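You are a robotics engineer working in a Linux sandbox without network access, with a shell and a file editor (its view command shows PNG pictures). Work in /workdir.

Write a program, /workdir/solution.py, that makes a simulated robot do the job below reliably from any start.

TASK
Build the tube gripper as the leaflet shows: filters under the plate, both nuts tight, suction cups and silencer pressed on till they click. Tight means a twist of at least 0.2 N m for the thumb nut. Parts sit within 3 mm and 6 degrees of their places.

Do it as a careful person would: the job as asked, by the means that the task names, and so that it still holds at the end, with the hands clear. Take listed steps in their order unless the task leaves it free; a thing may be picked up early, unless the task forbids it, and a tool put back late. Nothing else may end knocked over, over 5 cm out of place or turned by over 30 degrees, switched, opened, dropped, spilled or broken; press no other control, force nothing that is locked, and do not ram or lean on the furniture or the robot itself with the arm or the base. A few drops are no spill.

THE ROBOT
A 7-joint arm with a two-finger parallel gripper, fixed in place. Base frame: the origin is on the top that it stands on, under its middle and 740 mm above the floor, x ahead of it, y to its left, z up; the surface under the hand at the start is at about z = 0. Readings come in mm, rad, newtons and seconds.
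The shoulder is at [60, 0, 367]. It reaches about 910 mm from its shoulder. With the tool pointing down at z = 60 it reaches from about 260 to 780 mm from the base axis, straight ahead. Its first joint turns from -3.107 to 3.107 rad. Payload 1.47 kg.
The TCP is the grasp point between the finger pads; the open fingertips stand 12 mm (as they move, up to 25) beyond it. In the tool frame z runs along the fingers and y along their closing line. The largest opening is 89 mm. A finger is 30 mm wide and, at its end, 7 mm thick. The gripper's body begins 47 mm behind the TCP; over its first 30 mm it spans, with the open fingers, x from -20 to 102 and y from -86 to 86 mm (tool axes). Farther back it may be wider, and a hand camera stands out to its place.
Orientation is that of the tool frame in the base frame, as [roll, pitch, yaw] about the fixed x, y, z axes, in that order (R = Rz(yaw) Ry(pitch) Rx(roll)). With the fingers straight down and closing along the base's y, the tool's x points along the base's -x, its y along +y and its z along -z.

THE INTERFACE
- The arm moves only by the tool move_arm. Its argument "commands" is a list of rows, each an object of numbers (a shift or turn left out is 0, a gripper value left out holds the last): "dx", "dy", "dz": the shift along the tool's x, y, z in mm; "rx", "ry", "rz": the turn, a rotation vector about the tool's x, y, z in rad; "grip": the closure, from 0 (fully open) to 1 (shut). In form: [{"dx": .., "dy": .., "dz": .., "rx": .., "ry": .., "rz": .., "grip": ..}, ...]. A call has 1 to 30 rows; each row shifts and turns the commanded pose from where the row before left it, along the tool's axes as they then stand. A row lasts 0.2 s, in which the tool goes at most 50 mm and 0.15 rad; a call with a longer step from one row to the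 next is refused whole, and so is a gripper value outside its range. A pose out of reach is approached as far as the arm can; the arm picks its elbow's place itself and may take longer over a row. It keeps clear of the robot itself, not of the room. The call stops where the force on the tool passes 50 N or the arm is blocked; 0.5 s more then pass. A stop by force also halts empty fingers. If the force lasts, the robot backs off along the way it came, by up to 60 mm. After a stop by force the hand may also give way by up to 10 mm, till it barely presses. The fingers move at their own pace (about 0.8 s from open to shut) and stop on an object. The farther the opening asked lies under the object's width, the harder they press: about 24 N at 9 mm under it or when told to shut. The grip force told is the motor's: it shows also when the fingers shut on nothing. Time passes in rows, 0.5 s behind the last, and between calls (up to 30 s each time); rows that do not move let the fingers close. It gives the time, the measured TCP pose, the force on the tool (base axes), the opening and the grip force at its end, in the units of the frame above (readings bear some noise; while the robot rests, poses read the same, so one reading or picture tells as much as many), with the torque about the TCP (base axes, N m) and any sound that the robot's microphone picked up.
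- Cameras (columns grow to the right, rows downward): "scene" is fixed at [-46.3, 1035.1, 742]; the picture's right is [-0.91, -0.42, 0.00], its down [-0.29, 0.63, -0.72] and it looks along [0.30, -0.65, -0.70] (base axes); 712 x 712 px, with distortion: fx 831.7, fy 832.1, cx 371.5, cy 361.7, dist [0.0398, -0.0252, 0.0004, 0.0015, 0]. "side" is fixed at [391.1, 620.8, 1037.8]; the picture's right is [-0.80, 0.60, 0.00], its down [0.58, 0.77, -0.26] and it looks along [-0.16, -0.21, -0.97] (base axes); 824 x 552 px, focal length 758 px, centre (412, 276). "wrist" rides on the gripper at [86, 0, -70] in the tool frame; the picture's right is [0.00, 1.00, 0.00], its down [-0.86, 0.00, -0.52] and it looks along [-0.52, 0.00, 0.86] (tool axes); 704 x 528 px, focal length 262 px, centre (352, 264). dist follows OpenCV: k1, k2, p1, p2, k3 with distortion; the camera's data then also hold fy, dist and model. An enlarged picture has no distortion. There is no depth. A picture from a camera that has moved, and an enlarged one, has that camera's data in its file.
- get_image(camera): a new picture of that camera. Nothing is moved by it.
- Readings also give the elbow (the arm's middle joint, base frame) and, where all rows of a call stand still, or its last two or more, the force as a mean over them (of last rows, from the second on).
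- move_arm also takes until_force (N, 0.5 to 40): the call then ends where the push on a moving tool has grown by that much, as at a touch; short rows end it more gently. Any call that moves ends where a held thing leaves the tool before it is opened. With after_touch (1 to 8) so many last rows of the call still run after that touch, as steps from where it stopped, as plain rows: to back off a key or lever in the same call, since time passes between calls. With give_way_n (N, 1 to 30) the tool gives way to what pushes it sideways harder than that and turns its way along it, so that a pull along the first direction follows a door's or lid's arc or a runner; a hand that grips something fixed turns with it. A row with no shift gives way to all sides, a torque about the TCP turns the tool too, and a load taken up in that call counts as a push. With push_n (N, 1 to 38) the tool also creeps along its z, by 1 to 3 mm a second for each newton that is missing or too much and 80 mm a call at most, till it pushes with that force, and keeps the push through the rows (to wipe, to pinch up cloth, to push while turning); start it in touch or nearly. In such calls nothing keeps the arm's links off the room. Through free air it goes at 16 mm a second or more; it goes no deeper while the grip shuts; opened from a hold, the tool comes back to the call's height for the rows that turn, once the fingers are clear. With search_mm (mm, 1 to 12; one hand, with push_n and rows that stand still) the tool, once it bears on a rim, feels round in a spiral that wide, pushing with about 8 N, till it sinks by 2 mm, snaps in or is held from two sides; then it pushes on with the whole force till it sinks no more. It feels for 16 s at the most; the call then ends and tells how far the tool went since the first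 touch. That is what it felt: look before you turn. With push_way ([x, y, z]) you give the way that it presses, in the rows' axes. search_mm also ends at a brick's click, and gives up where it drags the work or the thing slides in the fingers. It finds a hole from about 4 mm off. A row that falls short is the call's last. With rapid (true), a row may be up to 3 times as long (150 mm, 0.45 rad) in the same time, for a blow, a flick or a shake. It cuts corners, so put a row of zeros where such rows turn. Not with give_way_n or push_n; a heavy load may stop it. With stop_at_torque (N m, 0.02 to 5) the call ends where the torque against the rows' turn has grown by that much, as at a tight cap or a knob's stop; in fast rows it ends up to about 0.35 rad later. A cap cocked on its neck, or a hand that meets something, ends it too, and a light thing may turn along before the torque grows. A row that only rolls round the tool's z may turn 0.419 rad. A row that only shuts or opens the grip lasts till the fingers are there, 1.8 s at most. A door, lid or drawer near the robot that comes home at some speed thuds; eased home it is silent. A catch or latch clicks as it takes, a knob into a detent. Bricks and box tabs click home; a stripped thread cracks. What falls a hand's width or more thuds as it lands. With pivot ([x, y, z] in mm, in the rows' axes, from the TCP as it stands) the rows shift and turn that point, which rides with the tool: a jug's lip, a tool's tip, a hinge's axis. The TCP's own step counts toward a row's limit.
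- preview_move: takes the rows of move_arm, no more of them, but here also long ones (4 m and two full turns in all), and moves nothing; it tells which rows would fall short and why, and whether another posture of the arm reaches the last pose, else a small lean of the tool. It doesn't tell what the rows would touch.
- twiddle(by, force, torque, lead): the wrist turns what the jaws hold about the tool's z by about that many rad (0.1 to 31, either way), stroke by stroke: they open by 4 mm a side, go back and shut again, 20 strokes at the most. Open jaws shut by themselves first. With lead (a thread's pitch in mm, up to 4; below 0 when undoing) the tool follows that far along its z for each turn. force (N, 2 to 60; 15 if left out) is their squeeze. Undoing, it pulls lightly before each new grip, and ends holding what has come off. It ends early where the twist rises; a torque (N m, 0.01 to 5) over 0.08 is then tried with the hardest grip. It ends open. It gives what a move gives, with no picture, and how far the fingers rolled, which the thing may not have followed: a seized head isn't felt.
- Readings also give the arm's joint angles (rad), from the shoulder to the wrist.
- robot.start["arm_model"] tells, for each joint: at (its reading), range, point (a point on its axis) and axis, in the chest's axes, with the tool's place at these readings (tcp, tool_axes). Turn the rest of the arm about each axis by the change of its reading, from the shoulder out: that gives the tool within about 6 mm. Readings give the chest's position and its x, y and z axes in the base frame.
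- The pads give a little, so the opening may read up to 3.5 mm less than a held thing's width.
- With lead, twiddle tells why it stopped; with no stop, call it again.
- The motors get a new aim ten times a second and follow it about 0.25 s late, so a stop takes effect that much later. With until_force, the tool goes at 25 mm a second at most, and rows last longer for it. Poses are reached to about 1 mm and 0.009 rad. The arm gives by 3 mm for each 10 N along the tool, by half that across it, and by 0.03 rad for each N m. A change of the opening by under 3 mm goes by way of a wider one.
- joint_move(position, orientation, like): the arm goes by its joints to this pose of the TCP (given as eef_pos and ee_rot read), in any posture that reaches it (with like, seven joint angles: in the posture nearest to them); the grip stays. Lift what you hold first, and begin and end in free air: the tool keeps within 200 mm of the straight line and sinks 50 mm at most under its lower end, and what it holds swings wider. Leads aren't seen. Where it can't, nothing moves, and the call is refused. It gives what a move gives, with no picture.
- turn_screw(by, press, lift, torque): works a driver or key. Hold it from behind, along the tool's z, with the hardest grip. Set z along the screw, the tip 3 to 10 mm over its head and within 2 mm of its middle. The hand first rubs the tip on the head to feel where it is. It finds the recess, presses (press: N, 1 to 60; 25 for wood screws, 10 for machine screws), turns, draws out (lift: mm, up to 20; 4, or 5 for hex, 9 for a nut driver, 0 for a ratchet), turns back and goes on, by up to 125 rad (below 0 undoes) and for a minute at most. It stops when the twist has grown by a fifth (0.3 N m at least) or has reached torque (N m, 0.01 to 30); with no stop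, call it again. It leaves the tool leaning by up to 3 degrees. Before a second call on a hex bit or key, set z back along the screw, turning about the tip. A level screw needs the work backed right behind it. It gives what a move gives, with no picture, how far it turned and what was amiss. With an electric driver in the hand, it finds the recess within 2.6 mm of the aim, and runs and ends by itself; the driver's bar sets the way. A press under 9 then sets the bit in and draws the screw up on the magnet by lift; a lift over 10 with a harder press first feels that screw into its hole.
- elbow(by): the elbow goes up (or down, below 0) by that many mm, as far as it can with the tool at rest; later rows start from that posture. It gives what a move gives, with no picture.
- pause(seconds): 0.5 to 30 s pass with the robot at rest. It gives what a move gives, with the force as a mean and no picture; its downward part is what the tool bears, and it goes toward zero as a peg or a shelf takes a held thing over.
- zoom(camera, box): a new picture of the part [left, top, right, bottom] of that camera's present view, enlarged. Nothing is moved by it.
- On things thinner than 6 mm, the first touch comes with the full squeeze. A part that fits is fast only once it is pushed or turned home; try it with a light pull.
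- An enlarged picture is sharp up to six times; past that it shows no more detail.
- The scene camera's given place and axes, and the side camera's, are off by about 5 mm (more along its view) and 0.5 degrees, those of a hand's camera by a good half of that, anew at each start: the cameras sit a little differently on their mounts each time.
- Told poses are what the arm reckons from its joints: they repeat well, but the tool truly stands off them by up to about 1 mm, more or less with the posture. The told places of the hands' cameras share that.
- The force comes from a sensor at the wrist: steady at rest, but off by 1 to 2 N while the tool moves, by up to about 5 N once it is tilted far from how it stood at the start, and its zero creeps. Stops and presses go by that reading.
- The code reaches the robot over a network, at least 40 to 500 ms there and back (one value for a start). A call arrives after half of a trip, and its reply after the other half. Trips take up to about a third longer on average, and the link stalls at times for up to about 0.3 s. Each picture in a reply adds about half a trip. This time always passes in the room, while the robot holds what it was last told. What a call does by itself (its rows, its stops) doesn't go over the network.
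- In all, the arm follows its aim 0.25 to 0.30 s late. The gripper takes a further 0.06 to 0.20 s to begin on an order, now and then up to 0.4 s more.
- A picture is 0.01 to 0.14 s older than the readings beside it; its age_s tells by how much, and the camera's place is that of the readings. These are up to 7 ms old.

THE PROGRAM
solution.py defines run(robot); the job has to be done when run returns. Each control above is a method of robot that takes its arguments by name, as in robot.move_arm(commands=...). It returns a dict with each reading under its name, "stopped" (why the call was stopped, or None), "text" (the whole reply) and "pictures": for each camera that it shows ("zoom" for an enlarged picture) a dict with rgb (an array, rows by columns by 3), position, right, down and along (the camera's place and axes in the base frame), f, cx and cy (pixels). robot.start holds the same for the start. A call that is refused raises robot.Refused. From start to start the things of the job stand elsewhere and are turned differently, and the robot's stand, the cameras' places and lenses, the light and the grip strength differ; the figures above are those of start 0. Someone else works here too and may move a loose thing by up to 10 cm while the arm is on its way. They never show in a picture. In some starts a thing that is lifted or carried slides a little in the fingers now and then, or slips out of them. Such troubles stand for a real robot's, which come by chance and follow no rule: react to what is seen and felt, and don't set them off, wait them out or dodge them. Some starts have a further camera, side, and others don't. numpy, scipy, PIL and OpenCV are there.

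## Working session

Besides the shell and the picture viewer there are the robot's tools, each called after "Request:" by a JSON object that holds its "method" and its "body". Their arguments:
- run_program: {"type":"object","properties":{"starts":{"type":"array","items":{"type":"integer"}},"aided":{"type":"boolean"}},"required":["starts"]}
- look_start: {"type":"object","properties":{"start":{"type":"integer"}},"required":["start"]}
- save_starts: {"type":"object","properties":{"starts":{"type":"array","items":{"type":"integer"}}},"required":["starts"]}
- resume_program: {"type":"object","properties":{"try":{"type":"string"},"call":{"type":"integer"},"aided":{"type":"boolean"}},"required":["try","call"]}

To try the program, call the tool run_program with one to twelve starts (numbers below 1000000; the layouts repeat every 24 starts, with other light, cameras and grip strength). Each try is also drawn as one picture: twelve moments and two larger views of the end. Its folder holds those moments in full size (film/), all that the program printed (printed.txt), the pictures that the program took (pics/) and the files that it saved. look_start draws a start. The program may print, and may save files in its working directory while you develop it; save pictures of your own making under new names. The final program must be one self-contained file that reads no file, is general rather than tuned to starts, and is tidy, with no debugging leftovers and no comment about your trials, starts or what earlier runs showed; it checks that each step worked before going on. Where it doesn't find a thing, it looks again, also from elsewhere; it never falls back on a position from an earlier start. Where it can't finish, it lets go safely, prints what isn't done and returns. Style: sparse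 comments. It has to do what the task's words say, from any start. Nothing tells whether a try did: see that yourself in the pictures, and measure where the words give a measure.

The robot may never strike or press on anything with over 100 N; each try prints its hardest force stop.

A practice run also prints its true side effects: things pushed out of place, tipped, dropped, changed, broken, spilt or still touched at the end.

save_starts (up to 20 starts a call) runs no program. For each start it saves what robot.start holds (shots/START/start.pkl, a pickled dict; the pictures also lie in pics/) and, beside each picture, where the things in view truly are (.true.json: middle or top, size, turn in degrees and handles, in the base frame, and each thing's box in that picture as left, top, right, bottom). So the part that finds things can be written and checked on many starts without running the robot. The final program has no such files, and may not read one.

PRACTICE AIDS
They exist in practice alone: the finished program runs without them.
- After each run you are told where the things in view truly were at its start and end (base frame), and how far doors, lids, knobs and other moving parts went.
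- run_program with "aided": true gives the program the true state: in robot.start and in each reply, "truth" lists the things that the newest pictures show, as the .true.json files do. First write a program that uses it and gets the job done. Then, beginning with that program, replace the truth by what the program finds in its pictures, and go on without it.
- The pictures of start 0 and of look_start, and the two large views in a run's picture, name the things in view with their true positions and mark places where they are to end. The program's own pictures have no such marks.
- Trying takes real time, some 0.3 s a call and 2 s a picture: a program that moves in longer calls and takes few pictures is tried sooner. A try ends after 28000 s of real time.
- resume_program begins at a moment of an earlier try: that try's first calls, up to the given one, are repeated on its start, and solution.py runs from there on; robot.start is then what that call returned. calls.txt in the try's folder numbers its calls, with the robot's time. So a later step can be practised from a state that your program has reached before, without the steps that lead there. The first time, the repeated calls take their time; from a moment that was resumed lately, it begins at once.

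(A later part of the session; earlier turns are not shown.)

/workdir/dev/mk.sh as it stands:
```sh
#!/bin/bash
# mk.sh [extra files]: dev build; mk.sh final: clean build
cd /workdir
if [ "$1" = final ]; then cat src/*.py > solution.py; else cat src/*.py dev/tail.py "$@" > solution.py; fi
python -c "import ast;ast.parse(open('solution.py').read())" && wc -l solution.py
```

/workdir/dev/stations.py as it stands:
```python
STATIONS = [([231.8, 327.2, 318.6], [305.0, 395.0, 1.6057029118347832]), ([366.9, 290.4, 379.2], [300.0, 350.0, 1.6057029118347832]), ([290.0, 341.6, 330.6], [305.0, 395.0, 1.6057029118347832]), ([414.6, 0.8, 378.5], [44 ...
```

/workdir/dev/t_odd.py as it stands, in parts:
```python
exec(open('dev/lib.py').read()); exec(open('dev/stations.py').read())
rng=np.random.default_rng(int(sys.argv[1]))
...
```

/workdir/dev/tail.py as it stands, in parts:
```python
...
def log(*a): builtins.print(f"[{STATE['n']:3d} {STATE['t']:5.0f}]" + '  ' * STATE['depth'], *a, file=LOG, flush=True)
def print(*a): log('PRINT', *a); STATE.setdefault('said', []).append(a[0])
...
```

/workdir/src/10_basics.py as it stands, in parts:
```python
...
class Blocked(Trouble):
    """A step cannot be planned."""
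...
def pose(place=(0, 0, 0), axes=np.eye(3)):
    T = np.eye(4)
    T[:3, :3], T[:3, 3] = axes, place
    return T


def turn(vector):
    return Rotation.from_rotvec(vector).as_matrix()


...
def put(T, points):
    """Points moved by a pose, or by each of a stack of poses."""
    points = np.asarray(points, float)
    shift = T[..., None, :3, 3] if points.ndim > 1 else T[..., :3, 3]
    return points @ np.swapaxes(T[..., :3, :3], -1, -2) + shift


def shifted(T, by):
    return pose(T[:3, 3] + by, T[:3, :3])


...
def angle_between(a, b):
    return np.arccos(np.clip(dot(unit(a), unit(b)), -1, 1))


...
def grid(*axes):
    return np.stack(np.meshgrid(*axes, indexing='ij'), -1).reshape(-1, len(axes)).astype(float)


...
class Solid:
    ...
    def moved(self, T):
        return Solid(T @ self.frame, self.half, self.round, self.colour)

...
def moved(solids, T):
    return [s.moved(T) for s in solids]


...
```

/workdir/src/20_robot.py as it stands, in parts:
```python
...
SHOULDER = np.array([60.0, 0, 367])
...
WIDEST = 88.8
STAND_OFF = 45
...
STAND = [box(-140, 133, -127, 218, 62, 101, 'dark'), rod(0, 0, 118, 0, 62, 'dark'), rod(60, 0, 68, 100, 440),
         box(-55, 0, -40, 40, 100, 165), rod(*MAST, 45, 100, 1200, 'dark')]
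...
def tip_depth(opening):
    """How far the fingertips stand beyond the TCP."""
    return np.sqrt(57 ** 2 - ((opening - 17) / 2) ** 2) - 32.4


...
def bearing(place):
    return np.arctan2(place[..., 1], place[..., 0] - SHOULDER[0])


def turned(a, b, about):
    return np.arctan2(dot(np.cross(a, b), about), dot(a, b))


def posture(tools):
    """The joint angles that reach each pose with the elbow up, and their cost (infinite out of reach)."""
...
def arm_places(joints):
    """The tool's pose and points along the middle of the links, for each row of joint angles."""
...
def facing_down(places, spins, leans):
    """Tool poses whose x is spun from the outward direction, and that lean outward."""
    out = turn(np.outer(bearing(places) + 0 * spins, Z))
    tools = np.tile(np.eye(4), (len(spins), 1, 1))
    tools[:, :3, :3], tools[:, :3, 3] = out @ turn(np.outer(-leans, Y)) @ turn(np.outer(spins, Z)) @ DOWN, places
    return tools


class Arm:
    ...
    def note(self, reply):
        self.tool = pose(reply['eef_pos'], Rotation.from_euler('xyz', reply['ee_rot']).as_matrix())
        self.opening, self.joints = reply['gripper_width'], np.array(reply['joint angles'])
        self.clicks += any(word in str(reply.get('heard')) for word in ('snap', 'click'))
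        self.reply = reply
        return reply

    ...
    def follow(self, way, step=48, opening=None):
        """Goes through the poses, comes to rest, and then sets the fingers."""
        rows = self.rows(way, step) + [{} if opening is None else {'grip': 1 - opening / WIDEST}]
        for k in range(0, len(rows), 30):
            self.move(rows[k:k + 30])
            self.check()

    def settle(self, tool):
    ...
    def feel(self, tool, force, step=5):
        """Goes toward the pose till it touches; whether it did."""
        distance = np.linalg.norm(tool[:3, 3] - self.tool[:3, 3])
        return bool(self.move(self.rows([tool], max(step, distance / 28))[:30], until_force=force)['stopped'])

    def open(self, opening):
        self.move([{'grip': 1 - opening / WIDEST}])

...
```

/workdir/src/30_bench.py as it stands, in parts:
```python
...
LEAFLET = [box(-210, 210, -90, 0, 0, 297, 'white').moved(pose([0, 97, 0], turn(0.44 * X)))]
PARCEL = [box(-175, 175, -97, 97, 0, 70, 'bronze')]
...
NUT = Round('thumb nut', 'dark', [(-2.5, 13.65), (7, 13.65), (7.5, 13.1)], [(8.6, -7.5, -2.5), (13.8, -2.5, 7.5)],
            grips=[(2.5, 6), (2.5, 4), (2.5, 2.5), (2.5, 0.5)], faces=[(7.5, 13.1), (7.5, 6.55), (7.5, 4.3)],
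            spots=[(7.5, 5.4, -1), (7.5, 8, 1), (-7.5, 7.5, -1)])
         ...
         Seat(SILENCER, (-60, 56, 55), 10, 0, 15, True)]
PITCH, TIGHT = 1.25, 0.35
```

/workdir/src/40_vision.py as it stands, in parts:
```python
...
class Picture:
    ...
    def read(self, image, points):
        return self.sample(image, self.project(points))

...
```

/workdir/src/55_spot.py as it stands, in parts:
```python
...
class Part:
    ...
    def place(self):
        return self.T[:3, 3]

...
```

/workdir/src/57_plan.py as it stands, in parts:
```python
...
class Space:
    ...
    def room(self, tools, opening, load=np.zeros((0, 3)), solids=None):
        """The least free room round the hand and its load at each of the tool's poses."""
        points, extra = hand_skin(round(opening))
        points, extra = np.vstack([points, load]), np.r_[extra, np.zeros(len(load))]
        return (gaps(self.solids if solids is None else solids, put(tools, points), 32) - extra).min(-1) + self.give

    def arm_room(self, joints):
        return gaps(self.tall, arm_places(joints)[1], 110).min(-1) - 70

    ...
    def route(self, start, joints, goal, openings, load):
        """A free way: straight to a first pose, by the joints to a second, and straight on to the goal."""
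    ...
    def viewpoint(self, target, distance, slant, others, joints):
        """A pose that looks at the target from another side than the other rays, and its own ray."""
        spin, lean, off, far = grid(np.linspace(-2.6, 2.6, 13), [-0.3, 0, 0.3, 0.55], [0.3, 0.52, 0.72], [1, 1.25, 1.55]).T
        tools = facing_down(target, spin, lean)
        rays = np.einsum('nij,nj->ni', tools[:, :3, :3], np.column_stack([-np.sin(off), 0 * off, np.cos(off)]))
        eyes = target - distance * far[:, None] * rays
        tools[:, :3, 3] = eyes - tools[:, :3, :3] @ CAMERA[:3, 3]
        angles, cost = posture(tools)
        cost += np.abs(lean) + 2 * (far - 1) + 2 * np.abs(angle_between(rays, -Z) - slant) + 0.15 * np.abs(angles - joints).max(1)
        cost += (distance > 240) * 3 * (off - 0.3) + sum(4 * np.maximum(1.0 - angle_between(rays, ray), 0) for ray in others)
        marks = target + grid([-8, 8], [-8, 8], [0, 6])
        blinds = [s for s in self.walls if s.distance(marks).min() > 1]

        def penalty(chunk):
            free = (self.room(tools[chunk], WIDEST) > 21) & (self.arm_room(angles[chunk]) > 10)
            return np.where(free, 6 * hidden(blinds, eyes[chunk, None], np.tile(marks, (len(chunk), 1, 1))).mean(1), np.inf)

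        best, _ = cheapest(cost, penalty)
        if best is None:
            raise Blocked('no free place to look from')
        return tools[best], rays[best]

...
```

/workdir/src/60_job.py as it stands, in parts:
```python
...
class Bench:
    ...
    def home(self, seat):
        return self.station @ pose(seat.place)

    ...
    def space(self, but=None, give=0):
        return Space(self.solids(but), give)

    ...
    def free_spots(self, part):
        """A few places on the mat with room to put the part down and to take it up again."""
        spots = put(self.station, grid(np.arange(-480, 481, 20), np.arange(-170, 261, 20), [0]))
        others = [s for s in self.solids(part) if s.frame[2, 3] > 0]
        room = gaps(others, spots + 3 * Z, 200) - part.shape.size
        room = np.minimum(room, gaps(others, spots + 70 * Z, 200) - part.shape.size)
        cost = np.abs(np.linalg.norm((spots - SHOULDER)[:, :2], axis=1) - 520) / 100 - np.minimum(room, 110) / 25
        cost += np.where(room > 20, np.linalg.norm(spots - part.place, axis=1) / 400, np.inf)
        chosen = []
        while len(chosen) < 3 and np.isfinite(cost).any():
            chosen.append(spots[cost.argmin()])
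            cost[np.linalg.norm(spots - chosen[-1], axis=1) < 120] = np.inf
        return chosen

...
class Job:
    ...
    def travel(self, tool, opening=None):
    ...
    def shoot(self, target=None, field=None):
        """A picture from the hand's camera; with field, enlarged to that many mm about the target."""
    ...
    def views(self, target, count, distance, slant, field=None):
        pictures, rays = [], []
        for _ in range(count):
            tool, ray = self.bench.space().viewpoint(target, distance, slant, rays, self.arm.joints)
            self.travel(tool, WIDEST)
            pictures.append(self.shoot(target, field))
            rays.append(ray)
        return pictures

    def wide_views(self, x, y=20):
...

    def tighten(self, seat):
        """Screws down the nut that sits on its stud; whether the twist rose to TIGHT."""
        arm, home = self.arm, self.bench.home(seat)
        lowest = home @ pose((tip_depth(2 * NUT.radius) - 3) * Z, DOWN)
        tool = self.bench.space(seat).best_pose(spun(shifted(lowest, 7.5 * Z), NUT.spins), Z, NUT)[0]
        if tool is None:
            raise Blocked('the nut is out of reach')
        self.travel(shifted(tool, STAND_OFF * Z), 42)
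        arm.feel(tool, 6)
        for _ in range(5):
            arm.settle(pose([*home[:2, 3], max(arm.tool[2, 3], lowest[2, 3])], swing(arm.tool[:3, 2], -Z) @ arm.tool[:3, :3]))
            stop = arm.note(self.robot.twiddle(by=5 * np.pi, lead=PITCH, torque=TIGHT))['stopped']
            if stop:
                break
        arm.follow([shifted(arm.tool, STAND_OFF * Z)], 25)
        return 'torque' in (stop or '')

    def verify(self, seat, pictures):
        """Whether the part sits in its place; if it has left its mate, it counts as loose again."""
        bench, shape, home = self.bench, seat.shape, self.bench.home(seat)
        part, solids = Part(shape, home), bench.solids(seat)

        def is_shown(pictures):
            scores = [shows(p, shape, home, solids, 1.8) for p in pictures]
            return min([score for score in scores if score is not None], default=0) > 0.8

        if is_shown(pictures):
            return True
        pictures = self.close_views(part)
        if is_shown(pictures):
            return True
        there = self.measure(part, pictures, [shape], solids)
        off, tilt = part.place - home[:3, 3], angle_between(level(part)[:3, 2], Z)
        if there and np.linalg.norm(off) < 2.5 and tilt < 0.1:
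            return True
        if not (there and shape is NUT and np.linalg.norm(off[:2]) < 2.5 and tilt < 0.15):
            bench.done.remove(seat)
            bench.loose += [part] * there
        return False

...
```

```bash
cd /workdir && sed -n 20,32p runs/026_start42/calls.txt; sed -n 20,40p dev/lib.py; cat > dev/t_route.py <<'E'
exec(open('dev/lib.py').read()); exec(open('dev/stations.py').read())
bad=0
for n in range(24):
    x,y,yaw=STATIONS[n][1]; b=Bench(); b.station=pose([x,y,0],turn(yaw*Z)); b.backdrop=STAND+moved(LEAFLET,b.station@pose([0,-320,0]))+moved(PARCEL,b.station@pose([430,-318,0]))+moved(PARCEL,b.station@pose([-430,-318,0]))
    sp=b.space(); tool=facing_down(np.array([300.,0,300]),np.zeros(1),np.zeros(1))[0]; j=posture(tool)[0]; out=[]
    for tx,ty in [(0,20),(330,20),(-330,20)]+[(x,y) for y in (140,-60) for x in (300,0,-300)]:
        rays=[]; tg=put(b.station,[tx,ty,56])
        for k in range(3):
            t,ray=sp.viewpoint(tg,330,.5,rays,j); rays.append(ray); j2=posture(t)[0]
            try: sp.route(tool,j,t,(WIDEST,WIDEST),np.zeros((0,3)))
            except Blocked: out.append(f'BLOCKED {tx,ty} {t[:3,3].round()} {j2} from {tool[:3,3].round()} {j}')
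            r=np.linalg.norm((t[:3,3]-SHOULDER)[:2])
            if j2[1]<-.75 or r<170: out.append(f'near {tx,ty} r{r:.0f} z{t[2,3]:.0f} {j2}')
            tool,j=t,j2
    print(n,len(out),*out[:int(sys.argv[1])],sep='\n   ' if int(sys.argv[1]) else ' ')
E
python dev/t_route.py 2 | cut -c1-220
```

```text
20 36.5 s get_image
21 38.2 s joint_move
22 39.9 s joint_move
23 40.1 s get_image
24 44.0 s joint_move
25 44.1 s get_image
26 45.2 s move_arm
27 47.6 s move_arm
    if isinstance(v,tuple) and v[0]=='shape': return {s.name:s for s in SHAPES}[v[1]]
    if isinstance(v,tuple) and v[0]=='part': return Part({s.name:s for s in SHAPES}[v[1]],v[2],v[3])
    if isinstance(v,list): return [heavy(x,run) for x in v]
    return v
def recs(run,name=None,n=None):
    d=pickle.load(open(run+'/log.pkl','rb'))
    for k,nm,a,r in d['rec']:
        if (name is None or nm==name) and (n is None or k==n): yield (k,nm,a,r) if nm=='truth' else (k,nm,heavy(a,run),heavy(r,run))
def overlay(p,sh,T,label='',im=None,col=(0,0,255)):
    pts,n,cnt=(v[0] for v in sh.outline(T[None],p.eye)); im=draw(p,pts[cnt],col,im); im=draw(p,face_lines(sh.lines,T,p.eye)[0],(0,255,255),im)
    if label: im=cv2.resize(im,(704,528)); cv2.putText(im,label,(10,40),0,1.2,(0,255,255),2)
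    return im
def log(*a): print(*a)
def brief(v): return f'{v[:3,3]}/{np.degrees(angle_between(v[:3,2],Z)):.1f}'
0
   3
   near (-330, 20) r245 z272 [ 0.59 -0.79 -0.    2.84 -0.    1.08 -1.41]
   near (-330, 20) r211 z272 [-0.04 -0.96 -0.    2.92 -0.    1.18  1.86]
1
   3
   near (-330, 20) r233 z272 [ 0.42 -0.85 -0.    2.87 -0.    1.12 -1.4 ]
   near (-330, 20) r199 z272 [-0.25 -1.04 -0.    2.95  0.    1.23  1.84]
2
   3
   near (-330, 20) r245 z272 [ 0.59 -0.79 -0.    2.84 -0.    1.08 -1.41]
   near (-330, 20) r211 z272 [-0.04 -0.96 -0.    2.92 -0.    1.18  1.86]
3
   3
   near (-330, 20) r246 z272 [-1.34 -0.78 -0.    2.84  0.    1.08  1.42]
   near (-330, 20) r168 z361 [ 1.13 -1.05 -0.    2.75 -0.46  1.75  0.41]
4
   4
   near (330, 20) r235 z272 [ 1.22 -0.83 -0.    2.87 -0.    1.11  1.4 ]
   BLOCKED (300, 140) [-145.   41.  371.] [ 2.95 -0.99 -0.    2.65  0.    1.48 -0.5 ] from [184. 142. 266.] [ 0.97 -0.72 -0.    2.79 -0.09  1.35  1.46]
5
   4
   near (0, 140) r216 z296 [-1.47 -0.96 -0.    2.85 -0.    1.25  1.38]
   near (-300, 140) r240 z272 [-1.75 -0.81 -0.    2.86  0.    1.1  -0.98]
6
   3
   near (330, 20) r247 z272 [ 1.07 -0.77 -0.    2.84 -0.    1.08  1.9 ]
   near (300, 140) r240 z272 [ 1.27 -0.81 -0.    2.86  0.    1.1  -0.62]
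7
   3
   near (-330, 20) r195 z344 [-2.08 -1.06 -0.    2.75  0.    1.45  1.64]
   near (-300, 140) r190 z344 [-1.92 -1.08 -0.    2.76 -0.    1.46  0.65]
8
   1
   near (-300, -60) r243 z272 [ 0.   -0.79 -0.    2.85  0.    1.09 -1.41]
9
   3
   near (330, 20) r245 z272 [ 0.15 -0.79 -0.    2.84  0.    1.08  1.41]
   near (330, 20) r211 z272 [ 0.78 -0.97 -0.    2.92  0.    1.18 -1.86]
10
   3
   near (-330, 20) r232 z272 [-2.58 -0.85 -0.    2.88 -0.    1.12  1.39]
   near (-330, 20) r192 z344 [-1.7  -1.08 -0.    2.76  0.    1.46 -1.63]
11
   4
   near (0, 20) r230 z272 [ 0.66 -0.87 -0.    2.88 -0.    1.13 -1.88]
   near (300, 140) r192 z272 [ 1.47 -1.08 -0.    2.97  0.    1.26  1.82]
12
   3
   near (-330, 20) r239 z272 [-2.07 -0.82 -0.    2.86 -0.    1.1   1.4 ]
   near (-330, 20) r205 z272 [-1.42 -1.   -0.    2.94  0.    1.21 -1.85]
13
   1
   near (-300, 140) r191 z344 [-2.29 -1.08 -0.    2.76  0.    1.46  1.07]
14
   3
   near (-330, 20) r205 z272 [-1.6  -1.   -0.    2.94  0.    1.21  1.35]
   near (-330, 20) r167 z361 [ 1.1  -0.92 -0.    2.68 -0.4   1.76  0.58]
15
   4
   near (0, 20) r311 z288 [-0.1  -0.77 -0.    2.89 -0.02  0.73 -2.12]
   near (330, 20) r230 z272 [ 0.53 -0.86 -0.    2.88 -0.    1.12  1.39]
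16
   3
   near (-330, 20) r194 z344 [ 0.4  -1.07 -0.    2.76 -0.    1.45 -1.63]
   near (-300, 140) r180 z266 [-0.36 -0.76 -0.    2.82 -0.1   1.37  1.44]
17
   3
   near (-330, 20) r225 z272 [-0.02 -0.89 -0.    2.89  0.    1.14 -1.88]
   near (0, 140) r236 z272 [ 1.41 -0.83 -0.    2.87 -0.    1.11 -1.89]
18
   2
   near (-330, 20) r205 z272 [ 0.19 -1.   -0.    2.94  0.    1.21 -1.85]
   near (-300, 140) r188 z430 [ 1.04 -1.02 -0.    2.49  0.    1.67 -0.65]
19
   3
   near (-330, 20) r194 z344 [ 0.4  -1.07 -0.    2.76 -0.    1.45 -1.63]
   near (-300, 140) r180 z266 [-0.36 -0.76 -0.    2.82 -0.1   1.37  1.44]
20
   3
   near (-330, 20) r193 z344 [ 0.43 -1.07 -0.    2.76  0.    1.46 -1.63]
   near (-300, 140) r180 z266 [-0.32 -0.76 -0.    2.82 -0.1   1.37  1.44]
21
   2
   near (0, 140) r213 z344 [-0.22 -0.98 -0.    2.72 -0.    1.4  -1.69]
   near (-300, 140) r212 z344 [-2.72 -0.98 -0.    2.73  0.    1.4   1.15]
22
   3
   near (0, 20) r315 z288 [-0.08 -0.75 -0.    2.88 -0.02  0.72 -2.12]
   near (330, 20) r240 z272 [ 0.55 -0.81 -0.    2.85 -0.    1.09  1.41]
23
   5
   near (-330, 20) r198 z344 [ 0.46 -1.05 -0.    2.75  0.    1.44 -1.1 ]
   near (-300, 140) r136 z288 [-0.13 -0.98 -0.    2.85 -0.01  1.57  0.83]
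```

```bash
cd /workdir && cat > dev/t_route.py <<'E'
exec(open('dev/lib.py').read()); exec(open('dev/stations.py').read())
rng=np.random.default_rng(int(sys.argv[1])); cases=[]
for n in [18,19,16,17,20,23,4,14,3]*2:
    x,y,yaw=STATIONS[n][1]; b=Bench(); b.station=pose([x+rng.normal(),y+rng.normal(),0],turn((yaw+rng.normal()*.01)*Z)); b.backdrop=STAND+moved(LEAFLET,b.station@pose([rng.uniform(-40,40),-320+rng.uniform(-20,20),0]))+moved(PARCEL,b.station@pose([430,-318,0]))+moved(PARCEL,b.station@pose([-430,-318,0]))
    sp=b.space(); tool=facing_down(np.array([300.,0,300]),rng.uniform(-2,2,1),np.zeros(1))[0]; j=posture(tool)[0]; out=[]
    for tx,ty in [(0,20),(330,20),(-330,20)]+[(x,y) for y in (140,-60) for x in (300,0,-300)]:
        rays=[]; tg=put(b.station,[tx,ty,56])
        for k in range(3):
            t,ray=sp.viewpoint(tg,330,.5,rays,j); rays.append(ray); j2=posture(t)[0]
            try: sp.route(tool,j,t,(WIDEST,WIDEST),np.zeros((0,3)))
            except Blocked:
                print(n,f'BLOCKED {tx,ty} {t[:3,3].round()} {j2} from {tool[:3,3].round()} {j}', sp.room(t,WIDEST), sp.arm_room(j2[None]), sp.room(arm_places(j2[None])[0],WIDEST),np.abs(arm_places(j2[None])[0][0]-t).max())
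            tool,j=t,j2
E
python dev/t_route.py 2 | cut -c1-260
```

```text
18 BLOCKED (-330, 20) [  57. -167.  361.] [-2.32 -1.02 -0.    2.73  0.45  1.75 -0.44] from [293.  47. 272.] [ 0.2  -0.82 -0.    2.86 -0.    1.1  -1.4 ] 22.0 [40.] [22.] 0.015293332908925095
18 BLOCKED (-300, 140) [  67. -184.  277.] [-1.89 -1.07 -0.    2.96  0.3   1.35 -0.2 ] from [229.  70. 266.] [ 0.28 -0.74 -0.    2.81  0.09  1.36 -1.45] 22.0 [40.] [22.] 0.013174578153979155
16 BLOCKED (-330, 20) [  54. -167.  361.] [-2.33 -1.02 -0.    2.73  0.44  1.76 -0.46] from [290.  47. 272.] [ 0.2  -0.84 -0.    2.87  0.    1.11 -1.4 ] 22.0 [40.] [22.] 0.015316710038291603
4 BLOCKED (300, 140) [-145.   39.  371.] [ 2.95 -0.99 -0.    2.65  0.    1.48 -0.51] from [181. 149. 266.] [ 0.99 -0.7  -0.    2.79 -0.09  1.35  1.46] 22.0 [40.] [22.] 0.01822389243670841
4 BLOCKED (0, 140) [461. 151. 289.] [ 0.36  0.14  0.    1.95  0.01  1.35 -1.28] from [-145.   39.  371.] [ 2.95 -0.99 -0.    2.65  0.    1.48 -0.51] 22.0 [40.] [22.] 0.04396394588786734
4 BLOCKED (300, 140) [-145.   39.  371.] [ 2.95 -0.99 -0.    2.65  0.    1.48 -0.51] from [181. 148. 266.] [ 0.99 -0.7  -0.    2.79 -0.09  1.35  1.46] 22.0 [40.] [22.] 0.018223343500494593
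4 BLOCKED (0, 140) [461. 152. 289.] [ 0.36  0.14  0.    1.95  0.01  1.35 -1.28] from [-145.   39.  371.] [ 2.95 -0.99 -0.    2.65  0.    1.48 -0.51] 22.0 [40.] [22.] 0.04395781847250646
```

```bash
cd /workdir && python - <<'E'
p='src/57_plan.py'; s=open(p).read()
s=s.replace("""        marks = target + grid(""","""        cost += 10 * np.maximum(-0.75 - angles[:, 1], 0) + np.maximum(230 - radius(tools[:, :3, 3]), 0) / 10
        cost += 5 * np.maximum(np.abs(angles[:, 0] - bearing(target)) - 0.7, 0)
        marks = target + grid(""")
open(p,'w').write(s)
p='src/20_robot.py'; s=open(p).read()
s=s.replace("""def turned(a, b, about):""","""def radius(place):
    return np.hypot(place[..., 1], place[..., 0] - SHOULDER[0])


def turned(a, b, about):""")
open(p,'w').write(s)
p='src/60_job.py'; s=open(p).read()
s=s.replace("np.abs(np.linalg.norm((spots - SHOULDER)[:, :2], axis=1) - 520)","np.abs(radius(spots) - 520)")
s=s.replace("""        for _ in range(count):
            tool, ray = self.bench.space().viewpoint(target, distance, slant, rays, self.arm.joints)
            self.travel(tool, WIDEST)
            pictures.append(self.shoot(target, field))
            rays.append(ray)
        return pictures
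""","""        for _ in range(count + 3):
            tool, ray = self.bench.space().viewpoint(target, distance, slant, rays, self.arm.joints)
            rays.append(ray)
            with suppress(Blocked):
                self.travel(tool, WIDEST)
                pictures.append(self.shoot(target, field))
            if len(pictures) == count:
                return pictures
        raise Blocked('no way to a place to look from')
""")
open(p,'w').write(s)
E
grep -n "radius" src/20_robot.py src/10_basics.py | head; sed -i 's/\bdef radius(place)/def reach_of(place)/' src/20_robot.py; sed -i 's/230 - radius(tools/230 - reach_of(tools/' src/57_plan.py; sed -i 's/np.abs(radius(spots)/np.abs(reach_of(spots)/' src/60_job.py
cat > dev/t_route.py <<'E'
exec(open('dev/lib.py').read()); exec(open('dev/stations.py').read())
rng=np.random.default_rng(int(sys.argv[1])); cases=[]
for n in range(24):
    x,y,yaw=STATIONS[n][1]; b=Bench(); b.station=pose([x+rng.normal(),y+rng.normal(),0],turn((yaw+rng.normal()*.01)*Z)); b.backdrop=STAND+moved(LEAFLET,b.station@pose([rng.uniform(-40,40),-320+rng.uniform(-20,20),0]))+moved(PARCEL,b.station@pose([430,-318,0]))+moved(PARCEL,b.station@pose([-430,-318,0]))
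    sp=b.space(); tool=facing_down(np.array([300.,0,300]),rng.uniform(-2,2,1),np.zeros(1))[0]; j=posture(tool)[0]; out=[]
    for tx,ty in [(0,20),(330,20),(-330,20)]+[(x,y) for y in (140,-60) for x in (300,0,-300)]:
        rays=[]; tg=put(b.station,[tx,ty,56])
        for k in range(3):
            t,ray=sp.viewpoint(tg,330,.5,rays,j); rays.append(ray); j2=posture(t)[0]
            try: sp.route(tool,j,t,(WIDEST,WIDEST),np.zeros((0,3)))
            except Blocked:
                print(n,f'BLOCKED {tx,ty} {t[:3,3].round()} {j2} from {tool[:3,3].round()} {j}')
            if j2[1]<-.9 or reach_of(t[:3,3])<200: print(n,'near',tx,ty,'target r',reach_of(tg).round(),t[:3,3].round(),j2)
            tool,j=t,j2
        a=min(angle_between(rays[0],rays[1]),angle_between(rays[0],rays[2]),angle_between(rays[1],rays[2]))
        if a<.45: print(n,'narrow',tx,ty,'target r',reach_of(tg).round(),a.round(2))
E
python dev/t_route.py 2 | cut -c1-260
```

```text
src/20_robot.py:47:def radius(place):
src/10_basics.py:88:def ring(radius, z, count, x=0, y=0):
src/10_basics.py:90:    return np.column_stack([x + radius * np.cos(a), y + radius * np.sin(a), np.full(count, z)])
src/10_basics.py:97:def circle(radius, z, count, x=0, y=0, facing=1):
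src/10_basics.py:99:    return ring(radius, z, count, x, y), ring(1, 0, count), facing * Z
src/10_basics.py:147:def rod(x, y, radius, z0, z1, colour=''):
src/10_basics.py:148:    return Solid(pose([x, y, (z0 + z1) / 2]), np.array([radius, radius, (z1 - z0) / 2]), True, colour)
0 narrow 330 20 target r 755.0 0.28
0 narrow 300 -60 target r 756.0 0.28
1 narrow -330 20 target r 233.0 0.3
2 narrow 330 20 target r 754.0 0.28
2 narrow 300 -60 target r 755.0 0.28
3 narrow -300 140 target r 126.0 0.39
5 narrow -300 140 target r 210.0 0.39
6 narrow -330 20 target r 774.0 0.28
6 narrow -300 -60 target r 780.0 0.28
7 narrow -330 20 target r 234.0 0.3
8 narrow 330 20 target r 753.0 0.28
8 narrow -330 20 target r 160.0 0.36
8 narrow 300 -60 target r 743.0 0.28
9 narrow 330 20 target r 238.0 0.3
9 narrow -330 20 target r 779.0 0.28
9 narrow 0 -60 target r 514.0 0.42
9 narrow -300 -60 target r 777.0 0.28
10 narrow -330 20 target r 230.0 0.3
10 narrow -300 140 target r 122.0 0.39
11 narrow 300 140 target r 219.0 0.44
11 narrow 0 140 target r 163.0 0.36
12 narrow -330 20 target r 238.0 0.3
14 narrow 330 20 target r 755.0 0.28
14 narrow -330 20 target r 200.0 0.39
14 narrow 300 -60 target r 750.0 0.28
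15 narrow 330 20 target r 232.0 0.3
16 narrow -330 20 target r 231.0 0.3
17 narrow -300 140 target r 140.0 0.22
18 narrow -330 20 target r 234.0 0.3
19 narrow -330 20 target r 231.0 0.3
20 narrow -330 20 target r 233.0 0.3
22 narrow 330 20 target r 238.0 0.3
```

```bash
cd /workdir && sed -n 134,140p runs/026_start38/calls.txt; cat > tmp/tw.py <<'E'

def run(robot):
    arm = Arm(robot)
    def show(tag): builtins.print(tag, np.round(arm.joints * 100), arm.tool[:3, 3], arm.reply.get('time_s'), arm.reply.get('fingers rolled'), (arm.reply.get('stopped') or '')[:40])
    show('start')
    for j7, by in ((-1.0, 1.0), (-1.0, 2.0), (-1.0, 3.0), (-1.0, 15.7), (-2.3, 6.0), (0.0, 6.0), (-1.0, 15.7)):
        arm.settle(pose([349.6, -205, max(arm.tool[2, 3], 96.5)], arm.tool[:3, :3] @ turn((j7 - arm.joints[6]) * Z))); show('set')
        arm.note(robot.twiddle(by=by, lead=1.25, torque=0.35)); show(f'by {by}')
    builtins.print(arm.reply['text'][:900])
E
dev/mk.sh tmp/tw.py
```

```text
134 219.3 s move_arm
135 221.9 s joint_move
136 224.4 s move_arm
137 284.6 s twiddle
138 345.7 s twiddle
139 346.8 s move_arm
140 347.8 s move_arm
1631 solution.py
```

Request:
{"method": "resume_program", "body": {"try": "runs/026_start38", "call": 136}}

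```text
start 38: the program ran to its end; ended at 433 s after 25 calls; force stops 0; side effects: none; picture: runs/027_start38/film.png
truly, at the start (base frame, mm): bronze filter middle [746.0, 12.0, 11.0], turned 35.0 degrees; bronze filter middle [446.0, -118.0, 11.0], turned 54.0 degrees; bronze filter middle [478.0, -69.0, 11.0], turned 107.0 degrees; cup plate middle [769.0, -279.0, 32.0], turned -19.0 degrees; thumb nut middle [386.0, -63.0, 8.0], turned 77.0 degrees; thumb nut middle [387.0, -375.0, 8.0], turned 37.0 degrees; suction cup middle [294.0, -59.0, 13.0], turned 142.0 degrees; suction cup middle [517.0, -303.0, 13.0], turned -48.0 degrees; suction cup middle [357.0, -127.0, 13.0], turned -75.0 degrees; suction cup middle [46.0, -175.0, 13.0], turned -3.0 degrees; suction cup middle [216.0, -223.0, 19.0], turned -59.0 degrees; suction cup middle [303.0, -357.0, 13.0], turned 25.0 degrees; silencer middle [324.0, -267.0, 21.0], turned -78.0 degrees; leaflet middle [422.0, -529.0, 133.0], turned 176.0 degrees; taped parcel middle [20.0, -525.0, 28.0], turned -178.0 degrees
truly, at the end (base frame, mm): bronze filter middle [500.0, -205.0, 51.0], turned 43.0 degrees; bronze filter middle [401.0, -205.0, 51.0], turned 49.0 degrees; bronze filter middle [451.0, -205.0, 51.0], turned 115.0 degrees; cup plate middle [450.0, -205.0, 68.0], turned 0.0 degrees; thumb nut middle [350.0, -205.0, 75.0], turned 56.0 degrees; thumb nut middle [387.0, -375.0, 8.0], turned 37.0 degrees; suction cup middle [294.0, -59.0, 13.0], turned 142.0 degrees; suction cup middle [517.0, -303.0, 13.0], turned -48.0 degrees; suction cup middle [357.0, -127.0, 13.0], turned -75.0 degrees; suction cup middle [46.0, -175.0, 13.0], turned -3.0 degrees; suction cup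 middle [216.0, -223.0, 19.0], turned -59.0 degrees; suction cup middle [303.0, -357.0, 13.0], turned 25.0 degrees; silencer middle [324.0, -267.0, 21.0], turned -78.0 degrees; leaflet middle [422.0, -529.0, 133.0], turned 176.0 degrees
start [-53.  14.  -8. 267.   3.  34. 145.] [ 349.4 -205.2  104.8] 224.4 None 
set [-93.  15.  28. 267. -12.  33. -89.] [ 349.4 -205.2  104.5] 229.7 None 
by 1.0 [-65.  14.   3. 266.  -1.  34.   3.] [ 349.7 -204.8  104.1] 236.2 0.995 
set [-78.  15.  16. 266.  -4.  34. -98.] [ 349.8 -205.   103.8] 240.8 None 
by 2.0 [-37.  15. -23. 266.  13.  34.  90.] [ 349.8 -204.8  103.5] 248.8 2.007 
set [-64.  15.   2. 266.   4.  35. -93.] [ 350.2 -205.6  104.2] 254.6 None 
by 3.0 [-10.  17. -47. 266.  26.  35. 191.] [ 349.7 -205.2  103.7] 263.1 3.002 
set [-52.  15.  -8. 266.   7.  34. -86.] [ 349.3 -204.9  103.5] 269.2 None 
by 15.7 [ 17.  22. -71. 264.  45.  36. 200.] [ 349.9 -205.   100.6] 321.6 15.708 
set [  93.  135. -147.  253.  153.  135.  307.] [ 349.6 -207.   101. ] 327.0 None 
by 6.0 [  70.   53. -119.  259.  106.   60.  -17.] [ 349.4 -205.3  100.1] 363.5 6.004 
set [  72.   55. -120.  258.  108.   62.   -2.] [ 349.7 -205.1  100. ] 365.9 None 
by 6.0 [ 41.  30. -92. 263.  75.  41.  -8.] [ 349.3 -205.4   98.5] 394.1 6.004 
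set [ 21.  24. -74. 265.  58.  36. -88.] [ 348.7 -205.1   98.2] 398.4 None 
by 15.7 [ 42.  33. -93. 261.  74.  44.  80.] [ 349.4 -206.2   97.9] 433.1 4.538 the twist at the wrist rose to the torqu
time_s: 433.1
eef_pos: [349.4, -206.2, 97.9]
ee_rot: [-3.14, 0.032, -1.986]
force: [-0.4, 0.6, -0.3]
mean force: [-0.53, 0.52, -0.32]
ft_torque: [-0.07, -0.04, -0.01]
gripper_width: 41.5
grasp_force: 0.0
joint angles: [0.421, 0.326, -0.934, 2.611, 0.745, 0.44, 0.805]
elbow: [190.0, 12.0, 634.9]
chest position: [0.1, 0.2, 367.0]
chest axes: [[1.0, 0.0, 0.0], [0.0, 1.0, 0.0], [0.0, 0.0, 1.0]]
fingers rolled: 4.538
strokes: 5
stopped: the twist at the wrist rose to the torque asked for
```

```bash
cd /workdir && grep -h "twiddle" runs/026_*/log.txt runs/025_*/log.txt | awk '{v=$NF; s+=v; n++; if ($0 ~ /rose/) {printf "%.0f/%d ", s, n; s=0; n=0}}'; echo; python - <<'E'
exec(open('dev/lib.py').read())
print(posture(facing_down(np.array([400.,-200,100]),np.array([-1.5,1.5]),np.zeros(2)))[0])
p='src/60_job.py'; s=open(p).read()
a=s.index('    def tighten(self, seat):'); b=s.index('    def verify(')
s=s[:a]+'''    def tighten(self, seat):
        """Screws down the nut that sits on its stud; whether the twist rose to TIGHT."""
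        arm = self.arm
        lowest = put(self.bench.home(seat), [0, 0, tip_depth(2 * NUT.radius) - 3])
        height, stop = 7.5, None
        for _ in range(6):
            # Each round starts afresh in mid-posture, with the wrist wound back for a full stroke.
            tool = facing_down(lowest + height * Z, np.array([WIND_BACK]), np.zeros(1))[0]
            self.travel(shifted(tool, STAND_OFF * Z), 42)
            arm.feel(tool, 6)
            arm.settle(tool)
            stop = arm.note(self.robot.twiddle(by=5 * np.pi, lead=PITCH, torque=TIGHT))['stopped']
            height = max(arm.tool[2, 3] - lowest[2], 0)
            arm.follow([shifted(arm.tool, STAND_OFF * Z)], 25)
            if stop:
                break
        return 'torque' in (stop or '')

'''+s[b:]
open(p,'w').write(s)
E
```

```text
38/3 38/3 38/3 38/3 56/5 38/3 38/3 38/3 38/3 38/3 38/3 37/3 38/3 38/3 53/4 43/3 38/3 39/3 38/3 40/3 38/3 38/3 38/3 40/3 43/4 38/3 38/3 38/3 38/3 38/3 38/3 38/3 38/3 43/3 38/3 38/3 38/3 38/3 
[[-0.53  0.25  0.    2.53  0.    0.37  1.5 ]
 [-0.53  0.25  0.    2.53  0.    0.37 -1.5 ]]
```

```bash
cd /workdir && sed -i 's/^PITCH, TIGHT = 1.25, 0.35/PITCH, TIGHT, WIND_BACK = 1.25, 0.35, 1.5/' src/30_bench.py && dev/mk.sh && cat > dev/sum.sh <<'E'
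#!/bin/bash
# sum.sh PREFIX: incidents of a batch
cd /workdir/runs
for d in $1_*; do echo "== $d $(grep END $d/log.txt | sed 's/station.*//') drift $(grep -c DRIFT $d/log.txt) refused $(grep -c REFUSED $d/log.txt) search $(grep -c search_mm $d/log.txt) $(grep twiddle $d/log.txt | awk '{s+=$NF; if ($0 ~ /rose/) {printf "nut %.0f ", s; s=0}}')"; grep "PRINT\|Error" $d/log.txt | grep -v "is built" | sed 's/PRINT//; s/Trying again: //; s/; the commanded.*//; s/  */ /g' | cut -c1-130; done
E
chmod +x dev/sum.sh
```

```text
1623 solution.py
```

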